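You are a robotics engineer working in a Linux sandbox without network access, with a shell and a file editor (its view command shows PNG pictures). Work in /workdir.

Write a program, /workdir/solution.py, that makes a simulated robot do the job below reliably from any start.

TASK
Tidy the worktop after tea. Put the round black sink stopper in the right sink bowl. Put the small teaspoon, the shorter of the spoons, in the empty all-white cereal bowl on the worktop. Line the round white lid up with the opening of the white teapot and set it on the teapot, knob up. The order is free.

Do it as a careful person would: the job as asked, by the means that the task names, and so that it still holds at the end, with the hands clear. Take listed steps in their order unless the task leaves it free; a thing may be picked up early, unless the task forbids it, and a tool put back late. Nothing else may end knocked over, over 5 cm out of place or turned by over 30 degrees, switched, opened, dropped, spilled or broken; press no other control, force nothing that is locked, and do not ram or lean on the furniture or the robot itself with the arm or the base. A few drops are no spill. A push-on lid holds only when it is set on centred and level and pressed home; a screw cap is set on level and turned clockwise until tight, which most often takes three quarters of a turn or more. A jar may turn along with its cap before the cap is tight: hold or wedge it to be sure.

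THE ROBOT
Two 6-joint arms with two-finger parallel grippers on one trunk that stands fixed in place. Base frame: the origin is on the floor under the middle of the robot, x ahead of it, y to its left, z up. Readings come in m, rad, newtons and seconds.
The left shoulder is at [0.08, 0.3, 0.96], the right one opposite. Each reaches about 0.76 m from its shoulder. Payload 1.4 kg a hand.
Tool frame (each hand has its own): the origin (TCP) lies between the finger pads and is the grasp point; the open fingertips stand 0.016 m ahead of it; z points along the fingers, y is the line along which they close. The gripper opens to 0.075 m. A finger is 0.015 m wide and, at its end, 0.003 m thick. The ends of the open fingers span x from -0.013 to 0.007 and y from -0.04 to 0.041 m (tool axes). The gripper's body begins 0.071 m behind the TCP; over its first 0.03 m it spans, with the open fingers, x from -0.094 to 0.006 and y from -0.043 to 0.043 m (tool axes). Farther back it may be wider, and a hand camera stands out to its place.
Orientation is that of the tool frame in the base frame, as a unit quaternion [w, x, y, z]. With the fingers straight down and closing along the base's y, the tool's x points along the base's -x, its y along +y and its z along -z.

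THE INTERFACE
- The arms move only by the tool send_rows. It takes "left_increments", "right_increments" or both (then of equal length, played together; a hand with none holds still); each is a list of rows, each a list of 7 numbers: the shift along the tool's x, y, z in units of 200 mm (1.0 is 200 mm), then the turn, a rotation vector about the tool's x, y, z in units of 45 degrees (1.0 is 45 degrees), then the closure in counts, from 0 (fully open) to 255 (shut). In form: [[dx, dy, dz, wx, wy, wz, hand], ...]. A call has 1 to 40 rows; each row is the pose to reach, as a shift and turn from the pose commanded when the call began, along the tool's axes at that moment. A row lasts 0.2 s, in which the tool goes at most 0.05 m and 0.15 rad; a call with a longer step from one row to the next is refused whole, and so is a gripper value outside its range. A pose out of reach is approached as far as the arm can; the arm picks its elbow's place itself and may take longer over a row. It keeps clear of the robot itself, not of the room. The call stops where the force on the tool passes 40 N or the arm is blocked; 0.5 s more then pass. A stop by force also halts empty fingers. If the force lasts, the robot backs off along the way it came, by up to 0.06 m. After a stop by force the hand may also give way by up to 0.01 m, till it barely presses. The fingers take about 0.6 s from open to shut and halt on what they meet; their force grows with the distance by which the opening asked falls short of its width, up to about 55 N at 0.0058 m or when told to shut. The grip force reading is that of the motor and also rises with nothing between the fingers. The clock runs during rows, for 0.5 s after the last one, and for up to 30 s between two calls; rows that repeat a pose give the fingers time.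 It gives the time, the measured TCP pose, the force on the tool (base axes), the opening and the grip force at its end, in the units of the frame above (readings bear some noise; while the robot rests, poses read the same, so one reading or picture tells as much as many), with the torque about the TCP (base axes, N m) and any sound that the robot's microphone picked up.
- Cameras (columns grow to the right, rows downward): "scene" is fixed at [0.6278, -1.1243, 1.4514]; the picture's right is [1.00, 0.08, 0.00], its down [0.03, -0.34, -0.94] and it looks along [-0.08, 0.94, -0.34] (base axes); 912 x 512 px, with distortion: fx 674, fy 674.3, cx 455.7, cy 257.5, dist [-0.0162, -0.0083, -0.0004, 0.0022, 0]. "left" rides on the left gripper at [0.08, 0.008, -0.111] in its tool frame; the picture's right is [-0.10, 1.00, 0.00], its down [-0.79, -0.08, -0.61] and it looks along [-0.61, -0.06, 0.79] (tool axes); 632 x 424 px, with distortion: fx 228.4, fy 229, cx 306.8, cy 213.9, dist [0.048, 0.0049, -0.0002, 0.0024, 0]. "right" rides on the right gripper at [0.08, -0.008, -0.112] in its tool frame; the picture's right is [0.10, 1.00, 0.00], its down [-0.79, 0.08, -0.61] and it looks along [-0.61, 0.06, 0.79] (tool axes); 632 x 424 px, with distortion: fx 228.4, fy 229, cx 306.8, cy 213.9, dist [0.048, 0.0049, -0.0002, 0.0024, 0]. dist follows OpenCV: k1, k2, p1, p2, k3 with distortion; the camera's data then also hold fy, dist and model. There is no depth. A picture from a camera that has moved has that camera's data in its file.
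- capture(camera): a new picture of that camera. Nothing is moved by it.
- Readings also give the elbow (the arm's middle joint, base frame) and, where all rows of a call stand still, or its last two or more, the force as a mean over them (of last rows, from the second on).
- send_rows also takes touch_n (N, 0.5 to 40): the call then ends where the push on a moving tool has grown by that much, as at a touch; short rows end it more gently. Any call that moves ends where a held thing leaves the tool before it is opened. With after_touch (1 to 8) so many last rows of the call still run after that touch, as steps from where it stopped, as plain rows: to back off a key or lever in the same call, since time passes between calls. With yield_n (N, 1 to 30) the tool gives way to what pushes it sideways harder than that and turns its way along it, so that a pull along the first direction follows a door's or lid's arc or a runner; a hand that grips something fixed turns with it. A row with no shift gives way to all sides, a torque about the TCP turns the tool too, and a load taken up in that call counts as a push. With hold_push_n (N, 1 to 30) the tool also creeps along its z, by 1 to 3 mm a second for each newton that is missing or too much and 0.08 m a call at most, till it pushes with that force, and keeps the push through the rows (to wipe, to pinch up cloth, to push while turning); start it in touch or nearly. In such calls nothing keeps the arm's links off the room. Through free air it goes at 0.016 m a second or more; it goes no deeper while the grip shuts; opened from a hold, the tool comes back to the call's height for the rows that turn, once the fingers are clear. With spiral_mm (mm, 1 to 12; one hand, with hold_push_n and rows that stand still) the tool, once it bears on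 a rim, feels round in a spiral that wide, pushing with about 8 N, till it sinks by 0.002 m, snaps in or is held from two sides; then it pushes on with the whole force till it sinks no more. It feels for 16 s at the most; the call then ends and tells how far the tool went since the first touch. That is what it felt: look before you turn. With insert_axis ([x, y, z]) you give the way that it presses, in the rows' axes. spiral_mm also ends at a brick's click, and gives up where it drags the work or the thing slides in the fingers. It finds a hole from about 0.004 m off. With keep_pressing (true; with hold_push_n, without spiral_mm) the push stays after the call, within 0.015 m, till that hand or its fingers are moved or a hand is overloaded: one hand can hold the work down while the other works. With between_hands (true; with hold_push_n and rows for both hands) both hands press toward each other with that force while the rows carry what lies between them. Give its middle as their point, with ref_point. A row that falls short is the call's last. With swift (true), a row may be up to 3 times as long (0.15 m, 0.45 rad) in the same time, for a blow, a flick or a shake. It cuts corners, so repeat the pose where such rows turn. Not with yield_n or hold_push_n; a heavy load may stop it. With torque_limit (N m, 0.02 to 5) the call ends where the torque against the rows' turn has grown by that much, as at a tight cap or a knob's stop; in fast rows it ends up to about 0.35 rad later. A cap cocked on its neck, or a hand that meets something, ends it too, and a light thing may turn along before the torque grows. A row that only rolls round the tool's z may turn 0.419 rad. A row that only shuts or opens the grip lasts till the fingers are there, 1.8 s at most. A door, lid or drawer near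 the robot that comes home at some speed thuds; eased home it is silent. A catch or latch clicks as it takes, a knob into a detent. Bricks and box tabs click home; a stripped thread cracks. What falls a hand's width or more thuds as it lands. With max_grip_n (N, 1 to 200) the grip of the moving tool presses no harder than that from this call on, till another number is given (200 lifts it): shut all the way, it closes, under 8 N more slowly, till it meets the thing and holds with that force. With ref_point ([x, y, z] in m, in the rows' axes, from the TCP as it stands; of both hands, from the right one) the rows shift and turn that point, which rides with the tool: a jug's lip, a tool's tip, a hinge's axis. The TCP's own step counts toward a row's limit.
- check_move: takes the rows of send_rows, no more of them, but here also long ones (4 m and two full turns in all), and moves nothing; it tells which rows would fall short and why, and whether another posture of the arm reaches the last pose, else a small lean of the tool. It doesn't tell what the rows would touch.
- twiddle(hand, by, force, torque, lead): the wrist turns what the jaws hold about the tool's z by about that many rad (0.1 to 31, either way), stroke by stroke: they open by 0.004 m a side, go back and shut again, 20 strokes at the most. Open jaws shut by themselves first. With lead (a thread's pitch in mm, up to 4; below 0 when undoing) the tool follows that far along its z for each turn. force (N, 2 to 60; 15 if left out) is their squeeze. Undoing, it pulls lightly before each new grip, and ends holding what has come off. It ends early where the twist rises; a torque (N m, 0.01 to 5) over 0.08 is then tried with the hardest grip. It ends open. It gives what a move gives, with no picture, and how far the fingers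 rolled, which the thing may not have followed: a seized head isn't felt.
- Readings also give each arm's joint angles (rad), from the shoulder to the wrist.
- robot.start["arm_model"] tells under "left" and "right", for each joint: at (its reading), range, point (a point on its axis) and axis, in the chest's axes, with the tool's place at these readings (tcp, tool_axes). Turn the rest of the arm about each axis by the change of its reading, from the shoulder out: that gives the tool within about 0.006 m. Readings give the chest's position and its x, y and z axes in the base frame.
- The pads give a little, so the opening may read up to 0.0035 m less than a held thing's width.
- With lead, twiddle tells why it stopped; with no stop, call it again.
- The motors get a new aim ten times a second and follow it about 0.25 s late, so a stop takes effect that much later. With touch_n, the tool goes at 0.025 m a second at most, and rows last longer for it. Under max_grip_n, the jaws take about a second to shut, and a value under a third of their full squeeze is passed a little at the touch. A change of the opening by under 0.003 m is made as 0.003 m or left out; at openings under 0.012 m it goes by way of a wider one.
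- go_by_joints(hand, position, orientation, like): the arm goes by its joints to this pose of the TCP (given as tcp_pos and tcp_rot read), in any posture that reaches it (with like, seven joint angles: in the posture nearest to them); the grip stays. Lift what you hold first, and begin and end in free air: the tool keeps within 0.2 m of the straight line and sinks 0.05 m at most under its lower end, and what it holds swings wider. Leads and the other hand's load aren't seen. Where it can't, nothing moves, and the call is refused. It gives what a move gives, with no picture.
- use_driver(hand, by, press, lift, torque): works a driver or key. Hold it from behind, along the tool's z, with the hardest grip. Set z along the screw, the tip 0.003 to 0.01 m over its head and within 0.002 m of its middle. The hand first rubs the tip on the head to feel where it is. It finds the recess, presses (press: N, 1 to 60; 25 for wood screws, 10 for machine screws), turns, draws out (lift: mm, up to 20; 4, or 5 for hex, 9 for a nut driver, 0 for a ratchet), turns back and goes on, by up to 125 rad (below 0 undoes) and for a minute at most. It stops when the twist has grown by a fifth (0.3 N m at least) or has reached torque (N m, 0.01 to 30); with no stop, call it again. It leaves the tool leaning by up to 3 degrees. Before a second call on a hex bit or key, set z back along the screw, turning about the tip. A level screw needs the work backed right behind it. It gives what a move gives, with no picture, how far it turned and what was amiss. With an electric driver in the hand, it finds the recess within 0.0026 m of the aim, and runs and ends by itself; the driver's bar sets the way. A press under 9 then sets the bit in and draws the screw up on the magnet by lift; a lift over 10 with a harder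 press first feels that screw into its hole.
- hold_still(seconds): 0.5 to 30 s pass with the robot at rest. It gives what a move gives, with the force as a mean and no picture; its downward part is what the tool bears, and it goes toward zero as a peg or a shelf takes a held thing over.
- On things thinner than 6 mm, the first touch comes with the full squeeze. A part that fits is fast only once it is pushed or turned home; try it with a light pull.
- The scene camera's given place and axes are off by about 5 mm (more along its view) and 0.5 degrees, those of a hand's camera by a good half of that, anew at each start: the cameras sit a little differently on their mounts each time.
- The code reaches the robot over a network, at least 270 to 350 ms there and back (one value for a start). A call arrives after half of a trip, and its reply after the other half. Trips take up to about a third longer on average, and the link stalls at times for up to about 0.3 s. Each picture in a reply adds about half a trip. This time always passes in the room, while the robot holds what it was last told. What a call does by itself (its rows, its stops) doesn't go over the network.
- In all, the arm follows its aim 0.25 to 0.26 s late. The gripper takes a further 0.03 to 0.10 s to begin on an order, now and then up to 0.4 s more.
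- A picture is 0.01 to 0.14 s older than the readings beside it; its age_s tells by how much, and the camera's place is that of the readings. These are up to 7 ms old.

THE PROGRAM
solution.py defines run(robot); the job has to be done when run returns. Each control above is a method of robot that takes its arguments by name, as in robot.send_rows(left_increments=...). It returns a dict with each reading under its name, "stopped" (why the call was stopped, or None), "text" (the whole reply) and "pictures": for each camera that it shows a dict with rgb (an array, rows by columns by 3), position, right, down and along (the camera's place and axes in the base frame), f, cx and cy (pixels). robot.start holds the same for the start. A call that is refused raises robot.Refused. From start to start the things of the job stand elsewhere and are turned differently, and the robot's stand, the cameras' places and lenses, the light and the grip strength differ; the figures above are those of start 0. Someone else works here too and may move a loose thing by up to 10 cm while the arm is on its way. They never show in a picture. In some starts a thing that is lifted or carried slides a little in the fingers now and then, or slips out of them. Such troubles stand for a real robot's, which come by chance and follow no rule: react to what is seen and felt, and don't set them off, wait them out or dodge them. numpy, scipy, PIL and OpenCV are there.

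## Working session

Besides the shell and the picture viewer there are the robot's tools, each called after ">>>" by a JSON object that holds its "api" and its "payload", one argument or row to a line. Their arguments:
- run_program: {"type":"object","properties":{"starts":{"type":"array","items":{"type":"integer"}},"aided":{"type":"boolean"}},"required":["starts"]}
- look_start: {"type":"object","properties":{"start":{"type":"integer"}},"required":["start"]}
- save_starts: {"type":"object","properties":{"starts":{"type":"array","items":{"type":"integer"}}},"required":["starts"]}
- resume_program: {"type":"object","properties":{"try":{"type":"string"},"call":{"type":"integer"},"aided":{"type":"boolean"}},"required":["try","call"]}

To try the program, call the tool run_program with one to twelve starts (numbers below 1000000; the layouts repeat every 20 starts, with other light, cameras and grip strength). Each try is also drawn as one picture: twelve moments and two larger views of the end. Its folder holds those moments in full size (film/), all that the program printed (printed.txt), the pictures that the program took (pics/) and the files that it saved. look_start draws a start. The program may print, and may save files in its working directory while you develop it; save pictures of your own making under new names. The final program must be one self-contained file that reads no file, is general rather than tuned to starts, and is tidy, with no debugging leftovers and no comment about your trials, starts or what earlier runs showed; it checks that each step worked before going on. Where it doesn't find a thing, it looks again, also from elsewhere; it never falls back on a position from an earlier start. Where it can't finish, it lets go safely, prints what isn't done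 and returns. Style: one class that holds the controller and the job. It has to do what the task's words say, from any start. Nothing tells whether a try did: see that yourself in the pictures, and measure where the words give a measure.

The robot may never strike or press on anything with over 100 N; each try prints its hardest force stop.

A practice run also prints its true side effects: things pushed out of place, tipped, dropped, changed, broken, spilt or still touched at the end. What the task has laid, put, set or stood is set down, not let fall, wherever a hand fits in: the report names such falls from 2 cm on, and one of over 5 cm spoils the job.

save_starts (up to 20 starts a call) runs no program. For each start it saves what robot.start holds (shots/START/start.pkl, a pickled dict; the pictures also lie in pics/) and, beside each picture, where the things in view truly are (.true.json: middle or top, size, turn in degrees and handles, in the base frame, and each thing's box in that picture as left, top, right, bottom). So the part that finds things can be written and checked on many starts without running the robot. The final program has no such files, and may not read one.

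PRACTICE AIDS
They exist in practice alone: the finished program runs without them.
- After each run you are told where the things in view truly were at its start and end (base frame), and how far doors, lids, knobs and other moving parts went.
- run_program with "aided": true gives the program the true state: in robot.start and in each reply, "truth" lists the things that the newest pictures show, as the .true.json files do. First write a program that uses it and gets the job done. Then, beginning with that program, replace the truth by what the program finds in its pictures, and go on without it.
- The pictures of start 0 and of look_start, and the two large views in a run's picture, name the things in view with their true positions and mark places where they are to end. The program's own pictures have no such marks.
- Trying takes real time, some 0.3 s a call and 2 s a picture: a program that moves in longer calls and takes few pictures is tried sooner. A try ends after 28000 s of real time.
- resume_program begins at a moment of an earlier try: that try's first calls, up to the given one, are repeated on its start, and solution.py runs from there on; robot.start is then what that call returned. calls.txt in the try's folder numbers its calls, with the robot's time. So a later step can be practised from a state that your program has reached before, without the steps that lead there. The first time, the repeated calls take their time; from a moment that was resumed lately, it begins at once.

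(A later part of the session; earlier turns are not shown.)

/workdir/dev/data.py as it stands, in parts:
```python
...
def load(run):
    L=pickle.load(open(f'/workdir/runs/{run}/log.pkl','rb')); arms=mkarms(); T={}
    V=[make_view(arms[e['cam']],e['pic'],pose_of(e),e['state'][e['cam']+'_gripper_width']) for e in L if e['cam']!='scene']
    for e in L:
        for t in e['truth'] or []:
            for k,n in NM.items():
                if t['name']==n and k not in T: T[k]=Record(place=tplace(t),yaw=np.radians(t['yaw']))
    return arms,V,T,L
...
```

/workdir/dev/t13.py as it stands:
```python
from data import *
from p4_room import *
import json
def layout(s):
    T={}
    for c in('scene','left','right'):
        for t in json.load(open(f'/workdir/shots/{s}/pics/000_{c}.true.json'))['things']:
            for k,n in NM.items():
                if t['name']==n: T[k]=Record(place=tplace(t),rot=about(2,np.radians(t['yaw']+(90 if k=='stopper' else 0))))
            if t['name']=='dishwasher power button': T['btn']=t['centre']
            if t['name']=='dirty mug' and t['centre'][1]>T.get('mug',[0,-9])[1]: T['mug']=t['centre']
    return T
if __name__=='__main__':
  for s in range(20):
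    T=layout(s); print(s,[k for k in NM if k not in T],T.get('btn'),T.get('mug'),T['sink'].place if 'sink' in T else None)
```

```bash
cd /workdir/dev; ls; cat build.py; sed -n 1,60p t14.py; sed -n 85,135p ../runs/040_start10245/calls.txt
```

```text
__pycache__
base.py
build.py
cache_009_start1.pkl
cache_010_start0.pkl
cache_010_start12.pkl
cache_010_start16.pkl
cache_010_start17.pkl
cache_010_start19.pkl
cache_010_start3.pkl
cache_010_start6.pkl
cache_010_start9.pkl
cal.pkl
cal.py
cal2.py
cal_009_start1.pkl
cal_010_start0.pkl
cal_010_start12.pkl
cal_010_start16.pkl
cal_010_start17.pkl
cal_010_start19.pkl
cal_010_start3.pkl
cal_010_start6.pkl
cal_010_start9.pkl
cl.py
core.py
ctl.py
data.py
devtail.py
e1.py
e2.py
ed.py
ends.py
fing.py
fing2.py
jm.py
k2.py
kin.py
list.py
m.png
m2.png
mont.py
o1.txt
o2.txt
old_p5.py
p1_geometry.py
p2_vision.py
p3_marks.py
p3_old.txt
p3_v3.txt
p4_old.txt
p4_room.py
p4_v1.txt
p4_v3.txt
p5_job.py
p5_old.txt
p5_v1.txt
p5_v3.txt
patch_cock.py
patch_far.py
patch_move.py
patch_spoon.py
plot.py
prof.pkl
prof.py
prof2.pkl
prof2.py
reach.py
sheet.py
sheet0.png
sheet1.png
sheet2.png
sheet3.png
sheet4.png
showlog.py
side.py
sink.py
sm.py
steps.py
survey_search.py
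t1.py
t10.py
t11.py
t12.py
t13.py
t14.py
t15.py
t16.py
t17.py
t18.py
t19.py
t2.py
t20.py
t21.py
t22.py
t23.py
t24.pkl
t24.py
t25.py
t26.py
t27.py
t28.pkl
t28.py
t29.py
t3.py
t30.py
t31.py
t32.py
t33.py
t34.py
t35.py
t36.py
t37.py
t38.py
t39.py
t4.py
t40.pkl
t40.py
t41.py
t42.py
t43.py
t44.py
t45.py
t46.py
t47.py
t48.py
t49.py
t5.py
t50.py
t51.py
t52.py
t53.py
t54.py
t55.pkl
t55.py
t56.py
t57.py
t58.pkl
t58.py
t59.py
t6.py
t60.py
t61.py
t62.py
t63.py
t64.py
t65.py
t66.py
t67.py
t68.pkl
t68.py
t69.py
t7.py
t8.py
t9.py
vw.py
x1.py
zoom.py
import sys,re
parts=[open(f'/workdir/dev/{n}.py').read() for n in('p1_geometry','p2_vision','p3_marks','p4_room','p5_job')]
src=parts[0].rstrip()+''.join('\n\n\n'+re.sub(r'^from p\d\w+ import \*\n+','',p).rstrip() for p in parts[1:])+'\n'
if len(sys.argv)>1: src+='\n\n'+open('/workdir/dev/devtail.py').read()+(open(sys.argv[2]).read() if len(sys.argv)>2 else '')
open('/workdir/solution.py','w').write(src); compile(src,'solution.py','exec'); print(len(src.splitlines()),'lines')
from t13 import *
from p5_job import *
class Fake:
    def __init__(s):
        s.start={}
        for n,y in(('right',-.3),('left',.3)):
            a=Record(name=n,base=np.array([.06,y,.96])); p,r=tool_pose(a,mirrored(a,PARKED)); x,y,z,w=Rotation.from_matrix(r).as_quat()
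            s.start.update({n+'_tcp_pos':p,n+'_tcp_rot':[w,x,y,z],n+'_gripper_width':.075})
def world(s):
    T=layout(s); J=Tidier(Fake()); J.sink=np.array([T['mug'][0]+.145,T['mug'][1]+.795,TOP]); J.things={k:T[k] for k in('stopper','spoon','lid','bowl','teapot')}; return J
def att(r):
    z=r[:,2]; y=r[:,1]; lean=np.degrees(np.arcsin(y[2])); head=np.degrees(np.arctan2(-y[0],y[1])); f=level(np.radians(head)); return f'h{head:.0f} t{np.degrees(np.arctan2(z@f,-z[2])):.0f} l{lean:.0f}'
def plan(J,verbose=True):
    out=[]
    for n,b in(('stopper',lambda:sink_berths(J.sink)),('spoon',lambda:bowl_berths(J.things['bowl'].place)),('lid',lambda:teapot_berths(J.things['teapot'].place))):
        t0=time.time(); g=J.choose_grasp(n,J.things[n],b()); th=J.things.pop(n)
        if g:
            p=J.choose_berth(g.arm,held(n,th,g.pos,g.rot),b()); out.append(f'{n[:3]} {g.arm.name[0]} {g.merit:.1f} [{att(g.rot)} > {att(p.rot)}] {time.time()-t0:.0f}s')
        else: out.append(f'{n[:3]} NONE {time.time()-t0:.0f}s')
    return out
if __name__=='__main__':
    for s in range(20): print(s,' | '.join(plan(world(s))),flush=True)
85 202.2 s send_rows
86 202.5 s capture
87 204.7 s send_rows
88 208.4 s send_rows
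89 208.7 s capture
90 210.8 s send_rows
91 212.7 s send_rows
92 214.5 s send_rows
93 216.3 s send_rows
94 218.2 s send_rows
95 220.0 s send_rows
96 221.8 s send_rows
97 223.7 s send_rows
98 225.1 s send_rows
99 228.4 s send_rows
100 231.7 s send_rows
101 232.7 s go_by_joints
102 234.2 s send_rows
103 236.4 s send_rows
104 238.1 s send_rows
105 242.6 s send_rows
106 243.0 s capture
107 245.9 s send_rows
108 246.2 s capture
109 248.5 s send_rows
110 252.0 s send_rows
111 252.3 s capture
112 254.6 s send_rows
113 256.4 s send_rows
114 258.2 s send_rows
115 260.1 s send_rows
116 261.9 s send_rows
117 263.8 s send_rows
118 265.6 s send_rows
119 267.4 s send_rows
120 269.3 s send_rows
121 271.1 s send_rows
122 272.6 s send_rows
123 275.4 s send_rows
124 276.4 s go_by_joints
125 277.8 s send_rows
126 280.3 s send_rows
127 281.9 s send_rows
128 286.4 s send_rows
129 286.7 s capture
130 288.8 s send_rows
131 292.5 s send_rows
132 292.9 s capture
133 295.0 s send_rows
134 296.8 s send_rows
135 298.6 s send_rows
```

View /workdir/runs/039_start9876/film.png

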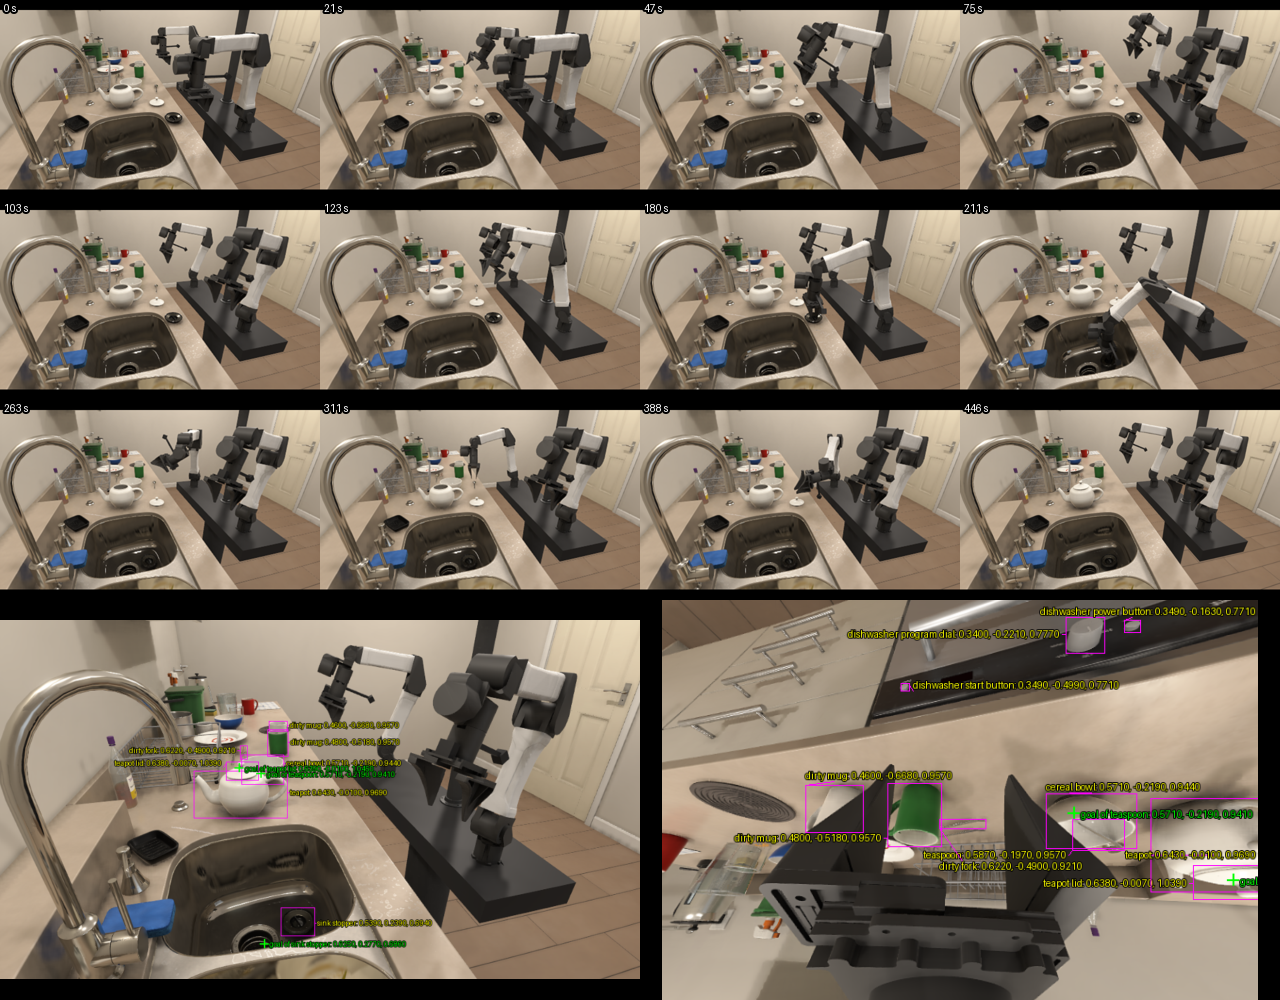

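```bash
cd /workdir/runs; cat 039_start9876/printed.txt; python - <<'E'
import glob,json,numpy as np
for f in sorted(glob.glob('039_start9876/pics/*.png'))[11:]:
    j=json.load(open(f[:-3]+'json')); print(f.split('/')[-1],np.round(j['position'],3))
E
cmp /workdir/solution.py /workdir/solution_clean_v7.py && echo final-is-v7
```

```text
Done.
038_right.png [ 0.152 -0.26   1.192]
042_right.png [ 0.453 -0.194  1.249]
046_right.png [ 0.279 -0.167  1.157]
050_right.png [ 0.364 -0.076  1.264]
055_left.png [0.154 0.262 1.192]
059_left.png [0.454 0.194 1.248]
063_left.png [0.278 0.168 1.156]
067_left.png [0.364 0.077 1.264]
073_left.png [0.403 0.305 1.078]
076_left.png [0.406 0.316 1.056]
109_left.png [0.536 0.341 0.843]
114_right.png [ 0.386 -0.308  1.074]
116_right.png [ 0.49  -0.258  1.074]
119_right.png [ 0.291 -0.23   1.078]
121_right.png [ 0.164 -0.265  1.191]
125_right.png [ 0.455 -0.21   1.256]
128_right.png [ 0.29  -0.174  1.156]
132_right.png [ 0.378 -0.084  1.261]
136_left.png [0.161 0.266 1.189]
140_left.png [0.45  0.21  1.253]
143_left.png [0.288 0.175 1.152]
147_left.png [0.377 0.086 1.26 ]
151_right.png [ 0.319 -0.396  1.113]
155_right.png [ 0.385 -0.388  1.044]
171_right.png [ 0.542 -0.359  1.152]
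173_right.png [ 0.523 -0.329  1.039]
192_right.png [ 0.553 -0.337  1.098]
195_right.png [ 0.335 -0.084  1.051]
215_right.png [ 0.463 -0.07   1.071]
217_right.png [ 0.509 -0.06   1.034]
229_right.png [ 0.467 -0.072  1.07 ]
final-is-v7
```

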